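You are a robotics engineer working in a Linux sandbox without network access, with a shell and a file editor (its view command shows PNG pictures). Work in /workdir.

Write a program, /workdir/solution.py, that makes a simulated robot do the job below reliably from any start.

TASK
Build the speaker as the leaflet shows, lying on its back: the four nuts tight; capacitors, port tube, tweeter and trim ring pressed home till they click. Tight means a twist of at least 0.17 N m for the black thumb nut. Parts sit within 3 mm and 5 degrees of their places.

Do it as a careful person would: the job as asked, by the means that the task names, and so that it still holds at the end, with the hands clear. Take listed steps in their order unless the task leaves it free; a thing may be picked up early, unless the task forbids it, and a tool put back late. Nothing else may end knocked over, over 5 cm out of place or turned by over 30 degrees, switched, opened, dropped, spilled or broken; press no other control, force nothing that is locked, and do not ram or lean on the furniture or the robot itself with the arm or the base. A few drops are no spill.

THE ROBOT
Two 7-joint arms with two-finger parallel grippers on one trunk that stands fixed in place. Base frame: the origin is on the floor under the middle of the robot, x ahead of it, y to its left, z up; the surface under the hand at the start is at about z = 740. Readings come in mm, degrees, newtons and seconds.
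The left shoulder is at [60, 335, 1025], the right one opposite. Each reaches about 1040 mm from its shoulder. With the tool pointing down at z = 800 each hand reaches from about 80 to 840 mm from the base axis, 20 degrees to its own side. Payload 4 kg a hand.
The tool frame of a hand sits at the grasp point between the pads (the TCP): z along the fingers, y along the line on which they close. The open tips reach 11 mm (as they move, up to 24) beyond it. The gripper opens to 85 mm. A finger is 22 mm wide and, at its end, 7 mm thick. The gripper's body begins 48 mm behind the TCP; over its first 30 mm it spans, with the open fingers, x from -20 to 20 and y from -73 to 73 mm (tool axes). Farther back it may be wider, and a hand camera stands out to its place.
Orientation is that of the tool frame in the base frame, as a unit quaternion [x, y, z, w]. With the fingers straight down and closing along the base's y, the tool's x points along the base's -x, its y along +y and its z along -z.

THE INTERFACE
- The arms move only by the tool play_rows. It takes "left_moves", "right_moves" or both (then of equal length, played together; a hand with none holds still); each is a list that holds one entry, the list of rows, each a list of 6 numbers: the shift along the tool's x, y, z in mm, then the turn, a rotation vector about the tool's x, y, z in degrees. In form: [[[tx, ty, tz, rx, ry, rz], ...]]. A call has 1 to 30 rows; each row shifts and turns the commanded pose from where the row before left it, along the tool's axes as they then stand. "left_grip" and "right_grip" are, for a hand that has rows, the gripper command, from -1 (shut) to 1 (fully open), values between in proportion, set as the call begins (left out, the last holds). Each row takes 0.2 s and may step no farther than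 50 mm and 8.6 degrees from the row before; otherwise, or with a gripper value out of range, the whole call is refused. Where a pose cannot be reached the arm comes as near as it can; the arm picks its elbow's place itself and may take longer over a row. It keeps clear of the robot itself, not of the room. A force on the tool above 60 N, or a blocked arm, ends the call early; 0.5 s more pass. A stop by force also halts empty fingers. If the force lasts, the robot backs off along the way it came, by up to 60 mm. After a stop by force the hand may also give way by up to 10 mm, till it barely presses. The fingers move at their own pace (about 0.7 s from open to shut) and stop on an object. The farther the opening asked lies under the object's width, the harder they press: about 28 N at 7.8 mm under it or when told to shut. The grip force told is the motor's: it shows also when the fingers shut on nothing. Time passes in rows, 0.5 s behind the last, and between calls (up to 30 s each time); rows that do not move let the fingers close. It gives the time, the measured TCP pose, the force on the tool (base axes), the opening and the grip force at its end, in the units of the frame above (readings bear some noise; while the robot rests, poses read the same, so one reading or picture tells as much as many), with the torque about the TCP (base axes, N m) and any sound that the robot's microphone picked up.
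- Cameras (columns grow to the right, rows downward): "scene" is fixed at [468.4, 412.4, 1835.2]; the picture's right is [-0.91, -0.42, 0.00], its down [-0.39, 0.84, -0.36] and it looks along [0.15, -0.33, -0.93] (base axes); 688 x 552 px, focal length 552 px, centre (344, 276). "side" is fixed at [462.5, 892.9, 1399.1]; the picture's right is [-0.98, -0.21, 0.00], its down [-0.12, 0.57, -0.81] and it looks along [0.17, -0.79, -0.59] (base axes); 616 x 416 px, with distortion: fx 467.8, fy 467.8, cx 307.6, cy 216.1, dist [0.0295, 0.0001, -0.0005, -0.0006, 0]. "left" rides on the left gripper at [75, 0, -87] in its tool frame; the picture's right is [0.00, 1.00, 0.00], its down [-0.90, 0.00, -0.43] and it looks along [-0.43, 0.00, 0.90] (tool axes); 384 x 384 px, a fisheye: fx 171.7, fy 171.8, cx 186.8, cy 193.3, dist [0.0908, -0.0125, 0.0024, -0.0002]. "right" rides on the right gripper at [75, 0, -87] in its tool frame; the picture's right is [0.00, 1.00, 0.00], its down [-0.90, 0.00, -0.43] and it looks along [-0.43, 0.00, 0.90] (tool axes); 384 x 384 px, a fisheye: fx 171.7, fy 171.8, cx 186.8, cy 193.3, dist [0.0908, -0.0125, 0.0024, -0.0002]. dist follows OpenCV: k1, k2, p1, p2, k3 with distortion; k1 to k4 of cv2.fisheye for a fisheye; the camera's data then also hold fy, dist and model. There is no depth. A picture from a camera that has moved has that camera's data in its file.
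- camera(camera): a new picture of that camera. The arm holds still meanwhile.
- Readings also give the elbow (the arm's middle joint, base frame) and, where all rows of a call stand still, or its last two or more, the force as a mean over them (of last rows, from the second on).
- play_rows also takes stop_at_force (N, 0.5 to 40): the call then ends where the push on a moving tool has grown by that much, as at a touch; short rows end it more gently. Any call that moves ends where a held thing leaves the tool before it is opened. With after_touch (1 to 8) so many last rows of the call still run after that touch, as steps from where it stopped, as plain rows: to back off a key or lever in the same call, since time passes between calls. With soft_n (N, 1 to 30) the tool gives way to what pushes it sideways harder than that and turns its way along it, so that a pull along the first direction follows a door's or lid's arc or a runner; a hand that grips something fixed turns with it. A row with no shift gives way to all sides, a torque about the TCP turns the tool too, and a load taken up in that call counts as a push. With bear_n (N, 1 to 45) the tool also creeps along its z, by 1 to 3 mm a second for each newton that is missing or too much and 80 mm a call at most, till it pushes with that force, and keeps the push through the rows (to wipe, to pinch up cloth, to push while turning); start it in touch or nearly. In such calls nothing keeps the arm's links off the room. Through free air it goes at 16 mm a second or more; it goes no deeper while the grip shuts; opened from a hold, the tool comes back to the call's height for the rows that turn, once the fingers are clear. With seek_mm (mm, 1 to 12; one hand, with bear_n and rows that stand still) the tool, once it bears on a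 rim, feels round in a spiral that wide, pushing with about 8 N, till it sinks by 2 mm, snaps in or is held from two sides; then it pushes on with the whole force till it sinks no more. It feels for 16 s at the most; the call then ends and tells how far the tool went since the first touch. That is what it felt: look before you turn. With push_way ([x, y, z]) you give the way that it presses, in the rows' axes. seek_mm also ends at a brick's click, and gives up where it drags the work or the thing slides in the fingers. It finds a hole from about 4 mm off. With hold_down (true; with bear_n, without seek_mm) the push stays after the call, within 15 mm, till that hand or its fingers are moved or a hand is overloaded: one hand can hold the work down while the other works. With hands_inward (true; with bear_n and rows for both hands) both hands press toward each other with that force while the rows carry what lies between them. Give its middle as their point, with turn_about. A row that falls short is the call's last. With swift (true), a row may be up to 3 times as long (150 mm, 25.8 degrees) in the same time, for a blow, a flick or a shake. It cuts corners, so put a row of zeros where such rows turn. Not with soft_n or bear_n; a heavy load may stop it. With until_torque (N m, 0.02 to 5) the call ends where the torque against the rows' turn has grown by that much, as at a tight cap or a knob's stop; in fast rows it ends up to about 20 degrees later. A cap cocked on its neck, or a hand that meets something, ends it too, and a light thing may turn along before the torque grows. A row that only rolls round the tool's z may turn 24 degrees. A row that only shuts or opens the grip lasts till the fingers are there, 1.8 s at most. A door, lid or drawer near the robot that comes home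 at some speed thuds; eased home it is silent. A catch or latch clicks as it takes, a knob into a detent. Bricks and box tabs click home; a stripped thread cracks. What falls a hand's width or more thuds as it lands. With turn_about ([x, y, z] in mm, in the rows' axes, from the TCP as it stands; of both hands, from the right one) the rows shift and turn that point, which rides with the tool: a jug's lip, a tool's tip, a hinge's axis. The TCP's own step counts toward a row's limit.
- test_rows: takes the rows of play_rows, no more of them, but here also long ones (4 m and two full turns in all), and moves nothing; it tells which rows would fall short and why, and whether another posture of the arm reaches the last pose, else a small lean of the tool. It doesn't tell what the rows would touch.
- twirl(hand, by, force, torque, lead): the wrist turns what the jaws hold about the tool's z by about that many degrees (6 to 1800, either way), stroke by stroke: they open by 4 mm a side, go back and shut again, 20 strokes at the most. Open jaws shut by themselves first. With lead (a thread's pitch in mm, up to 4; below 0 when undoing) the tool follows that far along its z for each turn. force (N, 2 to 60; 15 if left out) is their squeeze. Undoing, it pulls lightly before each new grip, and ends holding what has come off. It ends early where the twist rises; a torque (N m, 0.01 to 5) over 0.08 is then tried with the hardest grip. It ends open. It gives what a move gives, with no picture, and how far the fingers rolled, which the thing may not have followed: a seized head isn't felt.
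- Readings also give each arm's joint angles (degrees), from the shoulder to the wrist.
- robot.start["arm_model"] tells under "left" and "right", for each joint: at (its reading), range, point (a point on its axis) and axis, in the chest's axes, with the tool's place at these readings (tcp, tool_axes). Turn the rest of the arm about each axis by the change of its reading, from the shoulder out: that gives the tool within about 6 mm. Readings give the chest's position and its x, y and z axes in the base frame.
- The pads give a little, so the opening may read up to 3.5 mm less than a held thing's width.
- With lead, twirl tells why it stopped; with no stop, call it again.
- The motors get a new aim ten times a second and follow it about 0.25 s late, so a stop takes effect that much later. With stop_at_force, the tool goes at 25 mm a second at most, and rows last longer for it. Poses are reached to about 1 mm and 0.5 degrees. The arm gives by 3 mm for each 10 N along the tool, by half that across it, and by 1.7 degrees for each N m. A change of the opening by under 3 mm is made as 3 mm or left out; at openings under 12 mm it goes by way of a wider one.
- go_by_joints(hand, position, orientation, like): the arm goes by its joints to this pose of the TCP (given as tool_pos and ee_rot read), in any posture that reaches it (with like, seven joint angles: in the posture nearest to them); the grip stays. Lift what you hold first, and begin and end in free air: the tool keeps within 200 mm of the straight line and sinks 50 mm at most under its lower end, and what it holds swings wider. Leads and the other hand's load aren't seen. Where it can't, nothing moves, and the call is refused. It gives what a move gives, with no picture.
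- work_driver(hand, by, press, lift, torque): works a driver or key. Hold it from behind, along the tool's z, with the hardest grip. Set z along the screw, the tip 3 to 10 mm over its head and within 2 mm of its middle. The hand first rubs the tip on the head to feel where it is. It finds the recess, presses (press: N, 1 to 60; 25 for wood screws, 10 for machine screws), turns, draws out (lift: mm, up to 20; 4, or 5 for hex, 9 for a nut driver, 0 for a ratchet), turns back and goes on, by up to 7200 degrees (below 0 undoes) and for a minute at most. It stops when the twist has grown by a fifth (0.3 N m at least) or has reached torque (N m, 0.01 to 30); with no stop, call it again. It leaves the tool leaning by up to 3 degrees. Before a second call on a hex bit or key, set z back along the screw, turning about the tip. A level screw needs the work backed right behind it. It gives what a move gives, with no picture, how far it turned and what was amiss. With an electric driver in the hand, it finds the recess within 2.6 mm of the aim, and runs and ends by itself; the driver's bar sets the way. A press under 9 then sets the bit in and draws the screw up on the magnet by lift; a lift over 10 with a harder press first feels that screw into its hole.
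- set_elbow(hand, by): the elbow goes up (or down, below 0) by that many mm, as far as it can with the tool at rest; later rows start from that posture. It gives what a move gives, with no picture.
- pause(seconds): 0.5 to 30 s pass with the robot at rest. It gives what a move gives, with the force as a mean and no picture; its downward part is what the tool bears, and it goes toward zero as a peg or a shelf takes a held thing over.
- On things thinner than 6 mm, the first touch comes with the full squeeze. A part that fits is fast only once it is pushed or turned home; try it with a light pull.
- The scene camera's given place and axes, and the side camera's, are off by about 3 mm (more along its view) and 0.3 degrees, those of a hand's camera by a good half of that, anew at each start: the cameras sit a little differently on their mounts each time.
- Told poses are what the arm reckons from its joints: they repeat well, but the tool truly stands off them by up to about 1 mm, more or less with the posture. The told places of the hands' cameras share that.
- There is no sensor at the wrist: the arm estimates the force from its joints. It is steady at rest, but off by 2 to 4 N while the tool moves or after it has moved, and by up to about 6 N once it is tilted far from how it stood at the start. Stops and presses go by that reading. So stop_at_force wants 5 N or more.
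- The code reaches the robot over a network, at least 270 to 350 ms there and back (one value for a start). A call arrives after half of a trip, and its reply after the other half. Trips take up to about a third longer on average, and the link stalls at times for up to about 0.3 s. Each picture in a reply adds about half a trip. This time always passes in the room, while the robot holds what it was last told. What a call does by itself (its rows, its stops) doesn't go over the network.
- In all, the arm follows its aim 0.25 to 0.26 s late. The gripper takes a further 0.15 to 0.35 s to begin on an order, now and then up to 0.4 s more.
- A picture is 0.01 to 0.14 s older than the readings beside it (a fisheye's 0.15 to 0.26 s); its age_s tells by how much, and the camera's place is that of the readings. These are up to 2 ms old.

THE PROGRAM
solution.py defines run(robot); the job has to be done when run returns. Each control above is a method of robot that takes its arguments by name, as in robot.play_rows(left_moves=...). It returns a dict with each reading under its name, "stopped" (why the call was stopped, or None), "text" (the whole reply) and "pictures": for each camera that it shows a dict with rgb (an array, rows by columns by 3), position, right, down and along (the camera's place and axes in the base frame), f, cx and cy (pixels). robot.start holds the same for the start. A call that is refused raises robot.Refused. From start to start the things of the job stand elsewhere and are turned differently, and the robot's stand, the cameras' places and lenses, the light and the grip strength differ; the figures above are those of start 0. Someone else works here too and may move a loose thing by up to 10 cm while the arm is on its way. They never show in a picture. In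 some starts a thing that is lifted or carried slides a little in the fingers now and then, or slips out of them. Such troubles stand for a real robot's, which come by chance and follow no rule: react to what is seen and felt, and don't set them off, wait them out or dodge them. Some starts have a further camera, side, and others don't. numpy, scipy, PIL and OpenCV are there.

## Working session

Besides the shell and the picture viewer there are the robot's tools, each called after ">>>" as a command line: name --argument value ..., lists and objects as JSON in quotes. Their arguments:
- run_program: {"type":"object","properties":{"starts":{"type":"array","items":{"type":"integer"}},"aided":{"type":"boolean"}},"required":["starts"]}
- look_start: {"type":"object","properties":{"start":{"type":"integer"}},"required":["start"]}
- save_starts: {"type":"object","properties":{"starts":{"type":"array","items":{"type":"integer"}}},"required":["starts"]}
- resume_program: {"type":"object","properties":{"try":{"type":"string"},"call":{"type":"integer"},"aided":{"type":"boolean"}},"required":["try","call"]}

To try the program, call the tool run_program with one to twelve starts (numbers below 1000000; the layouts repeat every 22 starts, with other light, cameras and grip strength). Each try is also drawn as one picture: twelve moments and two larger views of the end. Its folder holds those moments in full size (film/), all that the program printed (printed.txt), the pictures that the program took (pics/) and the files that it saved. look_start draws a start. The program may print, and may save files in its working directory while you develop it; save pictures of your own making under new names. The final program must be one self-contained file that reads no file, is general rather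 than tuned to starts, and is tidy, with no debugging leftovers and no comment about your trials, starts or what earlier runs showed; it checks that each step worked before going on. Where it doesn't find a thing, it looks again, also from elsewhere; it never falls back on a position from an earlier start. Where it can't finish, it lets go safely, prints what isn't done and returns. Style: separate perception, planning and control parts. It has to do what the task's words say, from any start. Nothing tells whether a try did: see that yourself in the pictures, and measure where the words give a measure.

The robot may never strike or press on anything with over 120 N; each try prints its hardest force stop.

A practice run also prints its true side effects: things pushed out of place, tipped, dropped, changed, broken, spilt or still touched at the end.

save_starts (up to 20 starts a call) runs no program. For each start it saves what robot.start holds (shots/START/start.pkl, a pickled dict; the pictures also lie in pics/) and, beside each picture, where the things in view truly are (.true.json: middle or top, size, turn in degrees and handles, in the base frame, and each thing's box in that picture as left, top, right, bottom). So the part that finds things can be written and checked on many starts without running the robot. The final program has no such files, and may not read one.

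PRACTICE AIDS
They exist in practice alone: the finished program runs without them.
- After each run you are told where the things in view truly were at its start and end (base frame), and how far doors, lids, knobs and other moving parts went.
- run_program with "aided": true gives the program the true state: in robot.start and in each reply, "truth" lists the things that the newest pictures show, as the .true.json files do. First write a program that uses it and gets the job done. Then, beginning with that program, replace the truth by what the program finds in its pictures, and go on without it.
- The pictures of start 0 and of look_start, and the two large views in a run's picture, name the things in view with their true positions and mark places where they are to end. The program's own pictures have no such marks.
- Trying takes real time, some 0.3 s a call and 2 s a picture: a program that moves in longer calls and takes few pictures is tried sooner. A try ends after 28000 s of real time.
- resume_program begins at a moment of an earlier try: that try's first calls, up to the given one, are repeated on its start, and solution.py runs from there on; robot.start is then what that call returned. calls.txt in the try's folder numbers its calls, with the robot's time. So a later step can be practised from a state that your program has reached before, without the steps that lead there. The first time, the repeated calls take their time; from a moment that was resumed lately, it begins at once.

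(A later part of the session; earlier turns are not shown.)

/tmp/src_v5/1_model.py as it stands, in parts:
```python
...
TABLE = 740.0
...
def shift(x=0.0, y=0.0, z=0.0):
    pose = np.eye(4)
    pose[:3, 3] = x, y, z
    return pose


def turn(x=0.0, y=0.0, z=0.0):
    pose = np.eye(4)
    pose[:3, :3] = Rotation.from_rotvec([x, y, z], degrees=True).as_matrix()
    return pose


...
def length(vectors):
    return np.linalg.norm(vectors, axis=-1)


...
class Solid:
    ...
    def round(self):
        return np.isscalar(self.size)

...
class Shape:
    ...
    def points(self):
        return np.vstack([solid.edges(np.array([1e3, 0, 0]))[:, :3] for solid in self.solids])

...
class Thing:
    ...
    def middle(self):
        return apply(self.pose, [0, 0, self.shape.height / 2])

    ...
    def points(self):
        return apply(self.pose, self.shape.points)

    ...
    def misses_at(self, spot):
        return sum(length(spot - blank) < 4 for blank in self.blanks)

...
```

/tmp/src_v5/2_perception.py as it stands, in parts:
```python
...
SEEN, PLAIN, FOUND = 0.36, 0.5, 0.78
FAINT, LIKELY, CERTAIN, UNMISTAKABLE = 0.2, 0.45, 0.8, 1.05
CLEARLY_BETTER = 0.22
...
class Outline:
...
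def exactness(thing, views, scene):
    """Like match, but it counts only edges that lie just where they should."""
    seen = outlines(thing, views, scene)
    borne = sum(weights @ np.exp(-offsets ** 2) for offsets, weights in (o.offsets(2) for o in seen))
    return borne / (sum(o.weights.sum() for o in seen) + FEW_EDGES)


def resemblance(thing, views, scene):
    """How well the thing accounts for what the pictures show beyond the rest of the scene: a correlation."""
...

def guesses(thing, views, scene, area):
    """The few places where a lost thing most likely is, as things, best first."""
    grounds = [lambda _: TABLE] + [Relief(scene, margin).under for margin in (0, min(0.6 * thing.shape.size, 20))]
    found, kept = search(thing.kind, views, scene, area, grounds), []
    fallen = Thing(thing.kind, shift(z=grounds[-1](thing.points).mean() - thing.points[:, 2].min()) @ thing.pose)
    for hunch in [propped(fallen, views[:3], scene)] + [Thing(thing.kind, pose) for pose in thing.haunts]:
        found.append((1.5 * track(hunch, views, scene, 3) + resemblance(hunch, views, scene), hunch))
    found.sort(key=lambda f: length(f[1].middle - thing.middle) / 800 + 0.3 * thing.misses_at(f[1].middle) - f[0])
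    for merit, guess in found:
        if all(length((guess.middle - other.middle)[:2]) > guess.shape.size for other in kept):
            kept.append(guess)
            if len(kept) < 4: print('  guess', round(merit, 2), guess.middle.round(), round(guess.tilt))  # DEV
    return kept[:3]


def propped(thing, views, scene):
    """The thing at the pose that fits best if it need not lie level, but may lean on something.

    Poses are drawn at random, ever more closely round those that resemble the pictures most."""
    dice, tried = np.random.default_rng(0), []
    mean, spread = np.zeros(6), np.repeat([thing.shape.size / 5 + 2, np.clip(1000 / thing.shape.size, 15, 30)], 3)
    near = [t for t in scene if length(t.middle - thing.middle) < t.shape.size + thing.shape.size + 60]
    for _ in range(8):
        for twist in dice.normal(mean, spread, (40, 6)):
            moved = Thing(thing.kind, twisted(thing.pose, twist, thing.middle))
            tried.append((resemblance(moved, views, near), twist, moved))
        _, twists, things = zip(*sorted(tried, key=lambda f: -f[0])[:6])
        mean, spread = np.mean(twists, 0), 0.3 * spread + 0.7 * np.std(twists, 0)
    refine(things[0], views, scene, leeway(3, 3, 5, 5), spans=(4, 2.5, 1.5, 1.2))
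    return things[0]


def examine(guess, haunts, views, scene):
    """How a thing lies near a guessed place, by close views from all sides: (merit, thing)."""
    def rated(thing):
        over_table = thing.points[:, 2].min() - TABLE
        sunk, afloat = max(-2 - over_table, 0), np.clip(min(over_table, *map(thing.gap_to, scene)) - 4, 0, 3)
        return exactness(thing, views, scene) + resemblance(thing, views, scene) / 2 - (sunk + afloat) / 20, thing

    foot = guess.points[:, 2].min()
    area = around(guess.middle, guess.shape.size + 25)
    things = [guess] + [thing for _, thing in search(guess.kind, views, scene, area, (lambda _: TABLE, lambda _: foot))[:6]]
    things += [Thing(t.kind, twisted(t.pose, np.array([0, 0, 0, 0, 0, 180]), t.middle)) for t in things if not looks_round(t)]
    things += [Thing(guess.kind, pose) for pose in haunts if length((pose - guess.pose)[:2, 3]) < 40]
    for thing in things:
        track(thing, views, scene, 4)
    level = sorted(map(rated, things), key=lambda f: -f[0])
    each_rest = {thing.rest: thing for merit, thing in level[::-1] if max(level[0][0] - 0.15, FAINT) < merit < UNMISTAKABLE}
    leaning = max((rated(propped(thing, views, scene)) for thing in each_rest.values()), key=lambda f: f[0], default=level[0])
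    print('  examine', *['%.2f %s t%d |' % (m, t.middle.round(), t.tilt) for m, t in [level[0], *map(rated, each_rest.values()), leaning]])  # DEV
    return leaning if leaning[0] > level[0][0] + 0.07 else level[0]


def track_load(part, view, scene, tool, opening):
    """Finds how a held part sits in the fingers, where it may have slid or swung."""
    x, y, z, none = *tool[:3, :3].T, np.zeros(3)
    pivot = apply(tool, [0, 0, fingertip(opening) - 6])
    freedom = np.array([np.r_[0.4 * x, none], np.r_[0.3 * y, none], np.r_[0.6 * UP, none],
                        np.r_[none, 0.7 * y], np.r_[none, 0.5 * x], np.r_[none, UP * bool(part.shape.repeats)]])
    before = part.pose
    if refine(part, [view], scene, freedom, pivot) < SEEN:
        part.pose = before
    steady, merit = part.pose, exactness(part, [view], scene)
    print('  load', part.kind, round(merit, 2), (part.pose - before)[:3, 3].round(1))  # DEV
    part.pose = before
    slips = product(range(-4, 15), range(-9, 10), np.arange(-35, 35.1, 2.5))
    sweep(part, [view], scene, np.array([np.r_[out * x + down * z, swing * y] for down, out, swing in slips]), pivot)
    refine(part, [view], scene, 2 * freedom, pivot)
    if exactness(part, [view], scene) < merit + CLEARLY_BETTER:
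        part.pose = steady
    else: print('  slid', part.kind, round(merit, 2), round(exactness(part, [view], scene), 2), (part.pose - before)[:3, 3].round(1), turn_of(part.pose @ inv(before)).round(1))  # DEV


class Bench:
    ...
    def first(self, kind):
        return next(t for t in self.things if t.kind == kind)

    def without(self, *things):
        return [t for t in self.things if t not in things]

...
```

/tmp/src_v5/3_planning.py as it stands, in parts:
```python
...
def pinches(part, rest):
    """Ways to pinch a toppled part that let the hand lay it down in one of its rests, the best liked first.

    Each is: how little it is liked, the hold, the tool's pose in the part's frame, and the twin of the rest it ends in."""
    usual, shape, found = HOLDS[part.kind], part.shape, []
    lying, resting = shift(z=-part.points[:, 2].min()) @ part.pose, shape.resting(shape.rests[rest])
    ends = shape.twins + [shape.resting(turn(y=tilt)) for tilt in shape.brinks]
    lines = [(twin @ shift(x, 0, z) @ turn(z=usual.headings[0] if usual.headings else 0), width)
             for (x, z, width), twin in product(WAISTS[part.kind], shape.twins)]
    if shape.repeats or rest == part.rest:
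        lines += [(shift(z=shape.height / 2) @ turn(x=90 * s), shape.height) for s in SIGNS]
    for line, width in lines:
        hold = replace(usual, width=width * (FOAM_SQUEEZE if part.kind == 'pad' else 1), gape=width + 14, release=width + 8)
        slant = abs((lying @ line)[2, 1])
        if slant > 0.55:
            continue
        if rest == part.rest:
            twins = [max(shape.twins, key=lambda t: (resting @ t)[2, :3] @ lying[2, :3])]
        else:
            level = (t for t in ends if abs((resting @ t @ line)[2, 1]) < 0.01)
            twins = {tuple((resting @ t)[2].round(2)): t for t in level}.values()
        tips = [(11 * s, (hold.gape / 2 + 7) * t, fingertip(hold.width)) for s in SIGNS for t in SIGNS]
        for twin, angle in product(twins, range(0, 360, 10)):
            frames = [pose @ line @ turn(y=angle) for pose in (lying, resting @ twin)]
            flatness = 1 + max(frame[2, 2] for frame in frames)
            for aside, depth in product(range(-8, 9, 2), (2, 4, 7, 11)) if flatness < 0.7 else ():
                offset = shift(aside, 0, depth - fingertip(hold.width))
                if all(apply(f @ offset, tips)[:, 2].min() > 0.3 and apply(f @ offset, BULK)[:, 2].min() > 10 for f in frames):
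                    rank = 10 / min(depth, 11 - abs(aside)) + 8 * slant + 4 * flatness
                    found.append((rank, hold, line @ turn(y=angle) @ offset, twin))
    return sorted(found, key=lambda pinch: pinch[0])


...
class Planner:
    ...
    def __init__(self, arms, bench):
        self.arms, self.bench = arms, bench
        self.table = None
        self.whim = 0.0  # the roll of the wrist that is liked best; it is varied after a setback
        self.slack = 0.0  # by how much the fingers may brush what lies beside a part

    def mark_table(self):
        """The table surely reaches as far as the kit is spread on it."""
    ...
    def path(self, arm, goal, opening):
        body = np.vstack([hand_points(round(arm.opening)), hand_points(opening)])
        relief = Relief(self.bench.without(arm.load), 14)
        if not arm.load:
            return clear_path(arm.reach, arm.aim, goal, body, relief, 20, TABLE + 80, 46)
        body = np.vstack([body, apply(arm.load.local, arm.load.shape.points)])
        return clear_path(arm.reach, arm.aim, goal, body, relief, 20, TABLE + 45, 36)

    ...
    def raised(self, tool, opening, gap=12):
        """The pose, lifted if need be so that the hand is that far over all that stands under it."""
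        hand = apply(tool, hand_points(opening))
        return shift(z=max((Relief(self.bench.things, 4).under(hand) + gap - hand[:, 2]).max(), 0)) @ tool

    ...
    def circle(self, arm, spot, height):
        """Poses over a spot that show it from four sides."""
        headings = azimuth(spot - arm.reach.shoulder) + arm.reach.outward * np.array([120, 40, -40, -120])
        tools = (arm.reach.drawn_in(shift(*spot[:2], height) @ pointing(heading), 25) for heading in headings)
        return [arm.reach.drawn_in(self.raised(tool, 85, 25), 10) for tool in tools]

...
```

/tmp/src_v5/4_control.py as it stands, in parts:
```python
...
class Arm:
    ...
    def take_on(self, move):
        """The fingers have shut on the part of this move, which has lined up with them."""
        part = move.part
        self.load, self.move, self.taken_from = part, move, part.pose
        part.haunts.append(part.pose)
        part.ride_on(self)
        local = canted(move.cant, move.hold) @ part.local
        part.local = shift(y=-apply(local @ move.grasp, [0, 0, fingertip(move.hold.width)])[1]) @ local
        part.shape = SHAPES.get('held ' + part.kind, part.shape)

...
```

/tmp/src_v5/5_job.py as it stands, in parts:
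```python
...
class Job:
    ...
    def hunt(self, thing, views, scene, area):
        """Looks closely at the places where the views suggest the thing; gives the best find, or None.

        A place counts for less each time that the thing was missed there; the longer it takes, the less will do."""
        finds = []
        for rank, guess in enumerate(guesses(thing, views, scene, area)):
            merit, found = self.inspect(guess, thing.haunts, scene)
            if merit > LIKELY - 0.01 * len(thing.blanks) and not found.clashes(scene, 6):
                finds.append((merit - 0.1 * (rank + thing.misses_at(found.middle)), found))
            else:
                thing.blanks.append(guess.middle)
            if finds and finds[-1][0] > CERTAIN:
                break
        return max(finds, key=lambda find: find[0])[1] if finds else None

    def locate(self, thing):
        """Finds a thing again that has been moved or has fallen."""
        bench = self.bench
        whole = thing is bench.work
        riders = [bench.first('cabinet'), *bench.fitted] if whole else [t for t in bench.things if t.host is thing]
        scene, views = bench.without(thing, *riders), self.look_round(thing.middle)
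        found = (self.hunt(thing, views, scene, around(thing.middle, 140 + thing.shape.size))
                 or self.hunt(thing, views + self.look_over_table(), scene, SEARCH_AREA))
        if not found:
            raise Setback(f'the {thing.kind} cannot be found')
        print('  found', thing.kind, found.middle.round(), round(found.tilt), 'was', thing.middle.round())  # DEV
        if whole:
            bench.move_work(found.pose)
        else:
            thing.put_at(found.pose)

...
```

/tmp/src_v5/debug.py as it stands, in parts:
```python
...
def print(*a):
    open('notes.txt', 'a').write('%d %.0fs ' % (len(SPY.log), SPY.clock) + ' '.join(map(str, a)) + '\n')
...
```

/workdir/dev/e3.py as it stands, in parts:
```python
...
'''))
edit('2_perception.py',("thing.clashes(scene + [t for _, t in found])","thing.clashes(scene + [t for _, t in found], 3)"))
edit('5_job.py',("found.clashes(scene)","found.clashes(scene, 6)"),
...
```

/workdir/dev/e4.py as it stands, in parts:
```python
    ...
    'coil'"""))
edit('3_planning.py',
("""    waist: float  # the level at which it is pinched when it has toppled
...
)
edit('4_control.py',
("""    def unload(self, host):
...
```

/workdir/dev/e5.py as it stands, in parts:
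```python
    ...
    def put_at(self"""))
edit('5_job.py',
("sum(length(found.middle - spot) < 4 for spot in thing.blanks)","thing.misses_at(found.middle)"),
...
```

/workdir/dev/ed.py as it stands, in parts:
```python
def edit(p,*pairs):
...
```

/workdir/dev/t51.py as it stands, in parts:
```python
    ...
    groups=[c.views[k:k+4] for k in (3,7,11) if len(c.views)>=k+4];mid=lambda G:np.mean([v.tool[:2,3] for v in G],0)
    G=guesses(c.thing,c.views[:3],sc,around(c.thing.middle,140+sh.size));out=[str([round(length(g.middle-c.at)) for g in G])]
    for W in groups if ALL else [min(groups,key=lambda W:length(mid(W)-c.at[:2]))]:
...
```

View /workdir/pics/a.png

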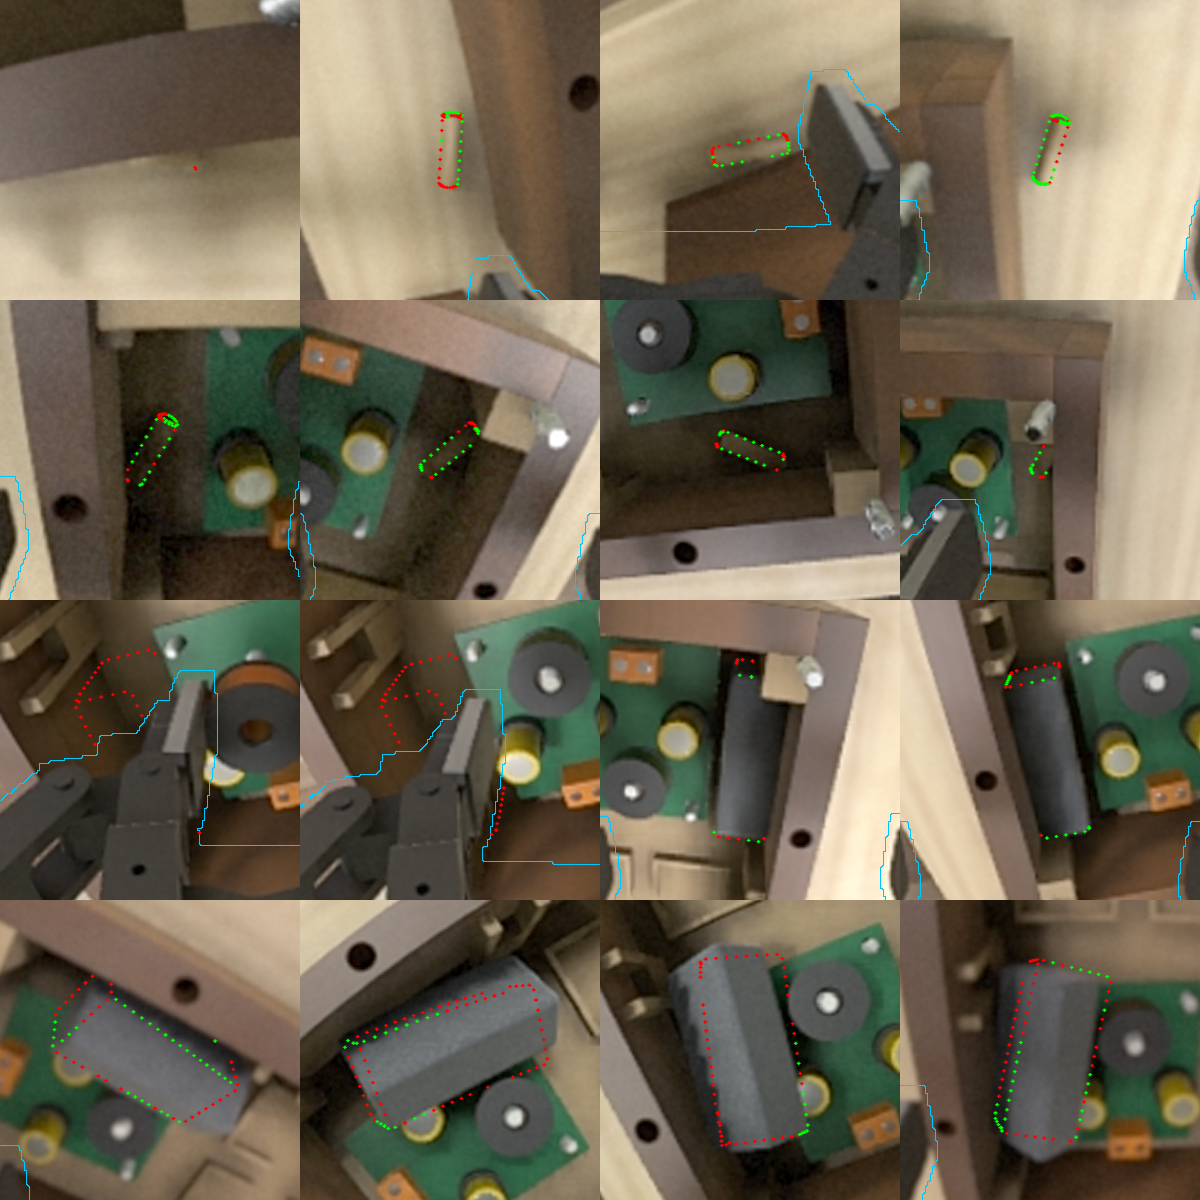

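```bash
cd /workdir/dev; export OMP_NUM_THREADS=1; cat mkcases.py | head -30; awk '$1>=575 && $1<=690' ../runs/024_start67/notes.txt | cut -c1-190; echo; awk '$1>=288 && $1<=440' ../runs/024_start62/notes.txt | cut -c1-150
```

```text
# collects every search (views of look_round, scene, truth) of the given runs into /tmp/cases
from lib import *
import re,os
os.makedirs('/tmp/cases',exist_ok=True)
for name in sys.argv[1:]:
    name=name.split('/')[-1]
    if not os.path.exists('../runs/%s/log.pkl'%name): continue
    r=Run(name);L=open('../runs/%s/notes.txt'%name).read().split('\n')
    for i,l in enumerate(L):
        m=re.match(r'(\d+) \d+s +DROP (\w+)',l) or ('SLIPPED' in l and re.match(r'(\d+) \d+s +SETBACK the (\w+) is not',L[i+1]))
        if not m: continue
        n,kind=int(m[1]),m[2]
        end=next((int(x.split()[0]) for x in L[i+2:] if re.search(r'found |cannot be found',x)),None)
        if not end: continue
        cams=r.cams(n+1,end);st=r.snap(cams[0]);ix=[k for k in r.snap(n-1)['loads'] if k is not None]
        if not ix: continue
        pics=[(c,r.log[c-1][2]['pictures'][r.log[c-1][1]['camera']],r.tool(c,r.log[c-1][1]['camera']),r.before(c)[r.log[c-1][1]['camera']+'_opening'],st['mounts'][r.log[c-1][1]['camera']=='right']) for c in cams]
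        others=[Thing(k,p) for j,(k,p) in enumerate(st['scene']) if k==kind and j!=ix[0]]
        tr=[t for c in cams for t in r.truth(c) if NAMES.get(t['name'])==kind and all(length(o.middle-t['centre'])>9 for o in others)]
        tr=min(tr[::-1],key=lambda t:length((st['scene'][ix[0]][1][:3,3]-t['centre'])[:2])//10) if tr else None
        pickle.dump(dict(start=r.start,snap=st,ix=ix[0],pics=pics,true=tr),open('/tmp/cases/%s_%s_%d.pkl'%(kind,name.replace('start',''),n),'wb'))
        if kind in('dowel','pad','baffle','woofer'): print(kind,name[-2:],n,len(cams),tr and (tr['centre'],tr['tilt']),end='; ')
    del r
576 1823s DROP woofer [744. 160. 895.]
577 1825s SETBACK the woofer is not where it should be
584 1836s   guess 1.17 [670.  95. 816.] 62
584 1836s   guess 0.58 [749.  82. 781.] 62
584 1836s   guess 0.54 [736.  -7. 781.] 62
592 1884s   examine 0.52 [625.  19. 808.] t0 | 0.52 [625.  19. 808.] t0 | 0.36 [628.  24. 811.] t8 |
601 1935s   examine 0.35 [699. 105. 781.] t62 | 0.35 [699. 105. 781.] t62 | 0.21 [686. 120. 775.] t155 | 0.26 [715.  92. 774.] t0 | 0.43 [696. 105. 836.] t81 |
610 1987s   examine 0.38 [647.  24. 775.] t155 | 0.38 [675.  70. 781.] t62 | 0.38 [647.  24. 775.] t155 | 0.14 [645.  57. 783.] t85 |
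633 2059s   guess 0.78 [682. 107. 783.] 0
633 2059s   guess 0.75 [619.  81. 781.] 62
633 2059s   guess 0.62 [747.  53. 781.] 62
641 2109s   TRUE [([671.0, 95.0, 848.0], 47)]
641 2109s SETBACK the left arm fell short
651 2129s   guess 1.24 [674.  96. 816.] 62
651 2129s   guess 0.77 [617.  63. 774.] 0
651 2129s   guess 0.6 [762.  40. 781.] 62
659 2177s   examine 0.47 [627.  25. 808.] t0 | 0.40 [708.  89. 816.] t62 | 0.47 [627.  25. 808.] t0 | 0.49 [686.  99. 838.] t52 |
668 2228s   TRUE [([683.0, 88.0, 854.0], 46)]
668 2228s SETBACK the left arm fell short
678 2245s   guess 2.18 [673.  85. 816.] 0
678 2245s   guess 0.62 [762.  41. 781.] 62
678 2245s   guess 0.57 [772. 110. 781.] 62
686 2294s   examine 1.10 [673.  86. 816.] t0 | 1.10 [673.  86. 816.] t0 |
686 2294s   found woofer [673.  86. 816.] 0 was [744. 160. 895.]
686 2294s   TRUE [([673.0, 86.0, 815.0], 0)]
688 2326s   sight woofer 0.86 [ 0.6 -0.2]

288 848s   relay dowel 1 right [ 605. -135.  770.] [50, -40]
296 871s   sight dowel 0.48 [-1.1  0.8]
303 888s   load dowel 0.19 [-0.2  0.1  1.1]
310 906s   sight dowel 0.55 [-0.5  0.3]
314 914s   HEARD thud
314 914s   SLIPPED OUT
314 914s SETBACK the dowel is not where it should be
321 923s   guess 0.88 [608. -43. 845.] 35
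321 923s   guess 0.96 [641. -76. 744.] 90
321 923s   guess 0.9 [559. -77. 744.] 90
329 960s   examine 0.39 [637. -79. 744.] t89 | 0.35 [569. -81. 755.] t0 | 0.39 [637. -79. 744.] t89 | 0.04 [621. -79. 737.] t96 |
338 1010s   examine 0.41 [675. -67. 755.] t0 | 0.41 [675. -67. 755.] t0 | 0.40 [637. -77. 744.] t89 | 0.31 [671. -69. 750.] t18 |
347 1060s   examine 0.48 [559. -80. 744.] t89 | 0.36 [570. -81. 755.] t0 | 0.48 [559. -80. 744.] t89 | 0.05 [562. -81. 742.] t53 |
347 1060s   found dowel [675. -67. 755.] 0 was [589. -46. 868.]
347 1060s   TRUE [([605.0, -135.0, 755.0], 180)]
347 1060s   relay dowel 0 right [ 655. -110.  740.] [20, 20]
349 1093s   sight dowel 0.32 [0.4 0.5]
351 1098s SETBACK the fingers met something over the dowel
352 1099s   relay dowel 0 right [ 655. -110.  740.] [-20, -20]
356 1141s   sight dowel 0.15 [0.3 1.4]
359 1148s   missed 0.0
360 1149s SETBACK the dowel is not where it should be
369 1165s   guess 1.02 [558. -80. 744.] 90
369 1165s   guess 0.86 [673.   7. 770.] 0
369 1165s   guess 0.89 [579. -77. 830.] 0
377 1203s   examine 0.54 [558. -80. 744.] t89 | 0.39 [569. -81. 755.] t0 | 0.54 [558. -80. 744.] t89 | -0.19 [561. -78. 736.] t47 |
386 1247s   examine 0.62 [668. -24. 755.] t0 | 0.54 [692. -34. 759.] t89 | 0.62 [668. -24. 755.] t0 | 0.65 [661. -24. 764.] t43 |
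395 1298s   examine 0.49 [558. -80. 744.] t89 | 0.49 [558. -80. 744.] t89 | 0.13 [560. -80. 744.] t56 |
395 1298s   found dowel [558. -80. 744.] 90 was [675. -67. 755.]
395 1298s   TRUE [([557.0, -78.0, 744.0], 90)]
395 1298s   relay dowel 1 right [805. -85. 770.] [-40, 50]
399 1322s   sight dowel 0.51 [0.  1.7]
404 1336s   HEARD thud, thud
404 1336s   SLIPPED OUT
404 1336s SETBACK the dowel is not where it should be
410 1347s   guess 1.19 [ 702. -171.  744.] 90
410 1347s   guess 1.01 [620. -80. 744.] 90
410 1347s   guess 0.98 [662. -71. 744.] 90
418 1382s   examine 0.73 [ 701. -172.  744.] t89 | 0.73 [ 701. -172.  744.] t89 | 0.73 [ 701. -172.  744.] t88 |
427 1411s   examine 0.40 [617. -81. 744.] t89 | 0.40 [617. -81. 744.] t89 | 0.28 [630. -48. 755.] t0 | 0.62 [641. -45. 767.] t58 |
436 1457s   examine 0.34 [662. -72. 744.] t89 | 0.34 [662. -72. 744.] t89 | 0.13 [662. -71. 739.] t90 |
436 1457s   found dowel [ 701. -172.  744.] 90 was [ 664. -115.  957.]
436 1457s   TRUE [([701.0, -172.0, 744.0], 90)]
436 1457s   relay dowel 1 right [ 738. -223.  744.] [0, 0]
438 1488s   sight dowel 0.51 [1.6 1.4]
```

```bash
cd /workdir/dev; export OMP_NUM_THREADS=1; python3 mkcases.py ../runs/024_* >/dev/null; python3 - <<'E'
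from ed import edit
edit('2_perception.py',
("def guesses(thing, views, scene, area):\n    \"\"\"The few places where a lost thing most likely is, as things, best first.\"\"\"",
'''def misfit(thing, scene):
    """What speaks against a pose: that the thing would float, or lie in the table or in other things."""
    near = [t for t in scene if length(t.middle - thing.middle) < t.shape.size + thing.shape.size]
    over_table = thing.points[:, 2].min() - TABLE
    sunk, afloat = max([-over_table, *map(thing.overlap, near)]), min([over_table, *map(thing.gap_to, near)])
    return (max(sunk - 2, 0) + np.clip(afloat - 4, 0, 4)) / 30


def guesses(thing, views, scene, area):
    """The few places where a lost thing most likely is, as (merit, thing), best first."""'''),
(("    found.sort(key=lambda f: length(f[1].middle - thing.middle)","def propped("),'''    found = [(merit - length(t.middle - thing.middle) / 800 - 0.3 * thing.misses_at(t.middle) - misfit(t, scene), t)
             for merit, t in found]
    for merit, guess in sorted(found, key=lambda f: -f[0]):
        if all(length((guess.middle - other.middle)[:2]) > guess.shape.size for _, other in kept):
            kept.append((merit, guess))
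            if len(kept) < 4: print('  guess', round(merit, 2), guess.middle.round(), round(guess.tilt))  # DEV
    return kept[:3]


'''),
("tried.append((resemblance(moved, views, near), twist, moved))","tried.append((resemblance(moved, views, near) - misfit(moved, near) / 3, twist, moved))"),
(("        over_table = thing.points[:, 2].min() - TABLE\n        sunk, afloat = max(-2","\n    foot = guess"),
"        return exactness(thing, views, scene) + resemblance(thing, views, scene) / 2 - misfit(thing, scene), thing\n"),
(("    each_rest = {","def track_load("),'''    if not FAINT < level[0][0] < UNMISTAKABLE:
        return level[0]
    each_rest = {thing.rest: thing for merit, thing in level[::-1] if thing is guess or merit > level[0][0] - 0.15}
    leaning = max((rated(propped(thing, views, scene)) for thing in each_rest.values()), key=lambda f: f[0])
    print('  examine', *['%.2f %s t%d |' % (m, t.middle.round(), t.tilt) for m, t in [level[0], *map(rated, each_rest.values()), leaning]])  # DEV
    return leaning if leaning[0] > level[0][0] + 0.07 else level[0]


'''),
("FAINT, LIKELY, CERTAIN, UNMISTAKABLE = 0.2,","FAINT, LIKELY, CERTAIN, UNMISTAKABLE = 0.1,"))
edit('4_control.py',("        part.haunts.append(part.pose)\n","        part.haunts.append(part.pose)\n        part.blanks.clear()\n"))
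edit('3_planning.py',
("        self.slack = 0.0  # by how much the fingers may brush what lies beside a part\n",
 "        self.slack = 0.0  # by how much the fingers may brush what lies beside a part\n        self.caution = 0.0  # further headroom while a tall part may lie on top of anything\n"),
("body, relief, 20, TABLE + 80, 46)","body, relief, 20 + self.caution, TABLE + 80 + self.caution / 2, 46)"),
("self.raised(tool, 85, 25)","self.raised(tool, 85, 25 + self.caution)"),
("""        lines += [(shift(z=shape.height / 2) @ turn(x=90 * s), shape.height) for s in SIGNS]
    for line, width in lines:
""","""        lines += [(shift(z=shape.height / 2) @ turn(*skew * lying[2, :3]) @ turn(x=90 * s), shape.height, skew)
                  for s in SIGNS for skew in (0, *(-16, 16) * (part.kind == 'dowel'))]
    for line, width, skew in lines:
"""),
("if usual.headings else 0), width)","if usual.headings else 0), width, 0)"),
("+ 8 * slant + 4 * flatness","+ 8 * slant + 4 * flatness + abs(skew) / 2"))
edit('5_job.py',
("for rank, guess in enumerate(guesses(thing, views, scene, area)):","for promise, guess in guesses(thing, views, scene, area):"),
("""                finds.append((merit - 0.1 * (rank + thing.misses_at(found.middle)), found))
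            else:
                thing.blanks.append(guess.middle)
            if finds and finds[-1][0] > CERTAIN:
""","""                finds.append((merit + 0.4 * (promise - 1) - 0.1 * thing.misses_at(found.middle), found))
            else:
                thing.blanks.append(guess.middle)
            if finds and finds[-1][0] > CERTAIN:
"""),
("        scene, views = bench.without(thing, *riders)","        self.planner.caution = 0 if whole else np.clip(2 * (thing.shape.height - 30), 0, 55)\n        scene, views = bench.without(thing, *riders)"),
("        if whole:\n            bench.move_work","        self.planner.caution = 0\n        if whole:\n            bench.move_work"))
E
sed -i 's/G=guesses(c.thing,c.views\[:3\],sc,around(c.thing.middle,140+sh.size));/M,G=zip(*guesses(c.thing,c.views[:3],sc,around(c.thing.middle,140+sh.size)));/; s/out=\[str(\[round/out=[str(np.round(M,2)),str([round/' t51.py
(python3 t51.py '[bw][ao][fo]*_02[24]*' > /tmp/o1 2>&1 &); timeout 560 python3 t51.py 'pad_024*'; cat /tmp/o1
```

```text
pad_024_56_92 180 [2.02 0.65 0.61] [2, 168, 181] T 0.89 off 1 t0 ex 0.48 res 0.82 | 66s
pad_024_58_112 0 [2.02 0.77 0.72] [1, 185, 124] T 0.89 off 1 t0 ex 0.47 res 0.83 | 43s
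pad_024_59_162 0 [2.04 0.78 0.51] [1, 217, 141] T 0.86 off 1 t0 ex 0.44 res 0.84 | 46s
pad_024_59_90 90 [1.79 0.78 0.62] [1, 151, 202] T 0.86 off 1 t90 ex 0.48 res 0.76 | 61s
pad_024_66_138 65 [1.12 0.61 0.57] [1, 52, 121] T 0.97 off 1 t64 ex 0.55 res 0.85 | 157s
pad_024_66_91 42 [1.08 0.69 0.54] [18, 77, 45] F 0.52 off 16 t0 ex 0.18 res 0.68 | 113s
pad_024_67_116 90 [1.78 0.73 0.69] [1, 95, 141] T 0.91 off 1 t90 ex 0.51 res 0.80 | 58s
baffle_022_58_607 22 [ 1.68 -0.08 -0.26] [1, 228, 187] T 1.18 off 1 t22 ex 0.75 res 0.86 | 75s
baffle_022_62_375 16 [ 1.7   0.11 -0.01] [1, 156, 189] T 1.18 off 2 t16 ex 0.75 res 0.86 | 61s
baffle_022_63_601 0 [1.62 0.39 0.01] [0, 196, 347] T 1.10 off 1 t0 ex 0.72 res 0.77 | 67s
baffle_022_64_673 0 [1.57 0.25] [1, 194] T 1.15 off 1 t0 ex 0.78 res 0.75 | 67s
baffle_022_65_451 22 [ 1.63 -0.04 -0.04] [1, 192, 177] T 1.20 off 1 t22 ex 0.78 res 0.84 | 65s
baffle_024_56_370 19 [1.73 0.25 0.13] [2, 196, 227] T 1.12 off 2 t19 ex 0.72 res 0.79 | 65s
baffle_024_59_327 0 [1.68 0.14] [0, 186] T 1.18 off 0 t0 ex 0.79 res 0.78 | 58s
baffle_024_62_481 16 [ 1.71  0.12 -0.  ] [1, 157, 193] T 1.14 off 1 t16 ex 0.73 res 0.83 | 57s
```

```bash
cd /workdir; cat /tmp/o1 2>/dev/null | tail -40; wc -l src/*.py; diff -r /tmp/src_v5 src | head -300
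```

```text
baffle_022_58_607 22 [ 1.68 -0.08 -0.26] [1, 228, 187] T 1.18 off 1 t22 ex 0.75 res 0.86 | 75s
baffle_022_62_375 16 [ 1.7   0.11 -0.01] [1, 156, 189] T 1.18 off 2 t16 ex 0.75 res 0.86 | 61s
baffle_022_63_601 0 [1.62 0.39 0.01] [0, 196, 347] T 1.10 off 1 t0 ex 0.72 res 0.77 | 67s
baffle_022_64_673 0 [1.57 0.25] [1, 194] T 1.15 off 1 t0 ex 0.78 res 0.75 | 67s
baffle_022_65_451 22 [ 1.63 -0.04 -0.04] [1, 192, 177] T 1.20 off 1 t22 ex 0.78 res 0.84 | 65s
baffle_024_56_370 19 [1.73 0.25 0.13] [2, 196, 227] T 1.12 off 2 t19 ex 0.72 res 0.79 | 65s
baffle_024_59_327 0 [1.68 0.14] [0, 186] T 1.18 off 0 t0 ex 0.79 res 0.78 | 58s
baffle_024_62_481 16 [ 1.71  0.12 -0.  ] [1, 157, 193] T 1.14 off 1 t16 ex 0.73 res 0.83 | 57s
   373 src/1_model.py
   546 src/2_perception.py
   503 src/3_planning.py
   165 src/4_control.py
   448 src/5_job.py
    60 src/debug.py
  2095 total
diff -r /tmp/src_v5/2_perception.py src/2_perception.py
18c18
< FAINT, LIKELY, CERTAIN, UNMISTAKABLE = 0.2, 0.45, 0.8, 1.05
---
> FAINT, LIKELY, CERTAIN, UNMISTAKABLE = 0.1, 0.45, 0.8, 1.05
412a413,420
> def misfit(thing, scene):
>     """What speaks against a pose: that the thing would float, or lie in the table or in other things."""
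>     near = [t for t in scene if length(t.middle - thing.middle) < t.shape.size + thing.shape.size]
>     over_table = thing.points[:, 2].min() - TABLE
>     sunk, afloat = max([-over_table, *map(thing.overlap, near)]), min([over_table, *map(thing.gap_to, near)])
>     return (max(sunk - 2, 0) + np.clip(afloat - 4, 0, 4)) / 30
> 
> 
414c422
<     """The few places where a lost thing most likely is, as things, best first."""
---
>     """The few places where a lost thing most likely is, as (merit, thing), best first."""
420,423c428,432
<     found.sort(key=lambda f: length(f[1].middle - thing.middle) / 800 + 0.3 * thing.misses_at(f[1].middle) - f[0])
<     for merit, guess in found:
<         if all(length((guess.middle - other.middle)[:2]) > guess.shape.size for other in kept):
<             kept.append(guess)
---
>     found = [(merit - length(t.middle - thing.middle) / 800 - 0.3 * thing.misses_at(t.middle) - misfit(t, scene), t)
>              for merit, t in found]
>     for merit, guess in sorted(found, key=lambda f: -f[0]):
>         if all(length((guess.middle - other.middle)[:2]) > guess.shape.size for _, other in kept):
>             kept.append((merit, guess))
438c447
<             tried.append((resemblance(moved, views, near), twist, moved))
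---
>             tried.append((resemblance(moved, views, near) - misfit(moved, near) / 3, twist, moved))
448,450c457
<         over_table = thing.points[:, 2].min() - TABLE
<         sunk, afloat = max(-2 - over_table, 0), np.clip(min(over_table, *map(thing.gap_to, scene)) - 4, 0, 3)
<         return exactness(thing, views, scene) + resemblance(thing, views, scene) / 2 - (sunk + afloat) / 20, thing
---
>         return exactness(thing, views, scene) + resemblance(thing, views, scene) / 2 - misfit(thing, scene), thing
460,461c467,470
<     each_rest = {thing.rest: thing for merit, thing in level[::-1] if max(level[0][0] - 0.15, FAINT) < merit < UNMISTAKABLE}
<     leaning = max((rated(propped(thing, views, scene)) for thing in each_rest.values()), key=lambda f: f[0], default=level[0])
---
>     if not FAINT < level[0][0] < UNMISTAKABLE:
>         return level[0]
>     each_rest = {thing.rest: thing for merit, thing in level[::-1] if thing is guess or merit > level[0][0] - 0.15}
>     leaning = max((rated(propped(thing, views, scene)) for thing in each_rest.values()), key=lambda f: f[0])
diff -r /tmp/src_v5/3_planning.py src/3_planning.py
196c196
<     lines = [(twin @ shift(x, 0, z) @ turn(z=usual.headings[0] if usual.headings else 0), width)
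---
>     lines = [(twin @ shift(x, 0, z) @ turn(z=usual.headings[0] if usual.headings else 0), width, 0)
199,200c199,201
<         lines += [(shift(z=shape.height / 2) @ turn(x=90 * s), shape.height) for s in SIGNS]
<     for line, width in lines:
---
>         lines += [(shift(z=shape.height / 2) @ turn(*skew * lying[2, :3]) @ turn(x=90 * s), shape.height, skew)
>                   for s in SIGNS for skew in (0, *(-16, 16) * (part.kind == 'dowel'))]
>     for line, width, skew in lines:
217c218
<                     rank = 10 / min(depth, 11 - abs(aside)) + 8 * slant + 4 * flatness
---
>                     rank = 10 / min(depth, 11 - abs(aside)) + 8 * slant + 4 * flatness + abs(skew) / 2
250a252
>         self.caution = 0.0  # further headroom while a tall part may lie on top of anything
281c283
<             return clear_path(arm.reach, arm.aim, goal, body, relief, 20, TABLE + 80, 46)
---
>             return clear_path(arm.reach, arm.aim, goal, body, relief, 20 + self.caution, TABLE + 80 + self.caution / 2, 46)
315c317
<         return [arm.reach.drawn_in(self.raised(tool, 85, 25), 10) for tool in tools]
---
>         return [arm.reach.drawn_in(self.raised(tool, 85, 25 + self.caution), 10) for tool in tools]
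diff -r /tmp/src_v5/4_control.py src/4_control.py
68a69
>         part.blanks.clear()
diff -r /tmp/src_v5/5_job.py src/5_job.py
128c128
<         for rank, guess in enumerate(guesses(thing, views, scene, area)):
---
>         for promise, guess in guesses(thing, views, scene, area):
131c131
<                 finds.append((merit - 0.1 * (rank + thing.misses_at(found.middle)), found))
---
>                 finds.append((merit + 0.4 * (promise - 1) - 0.1 * thing.misses_at(found.middle), found))
142a143
>         self.planner.caution = 0 if whole else np.clip(2 * (thing.shape.height - 30), 0, 55)
148a150
>         self.planner.caution = 0
```

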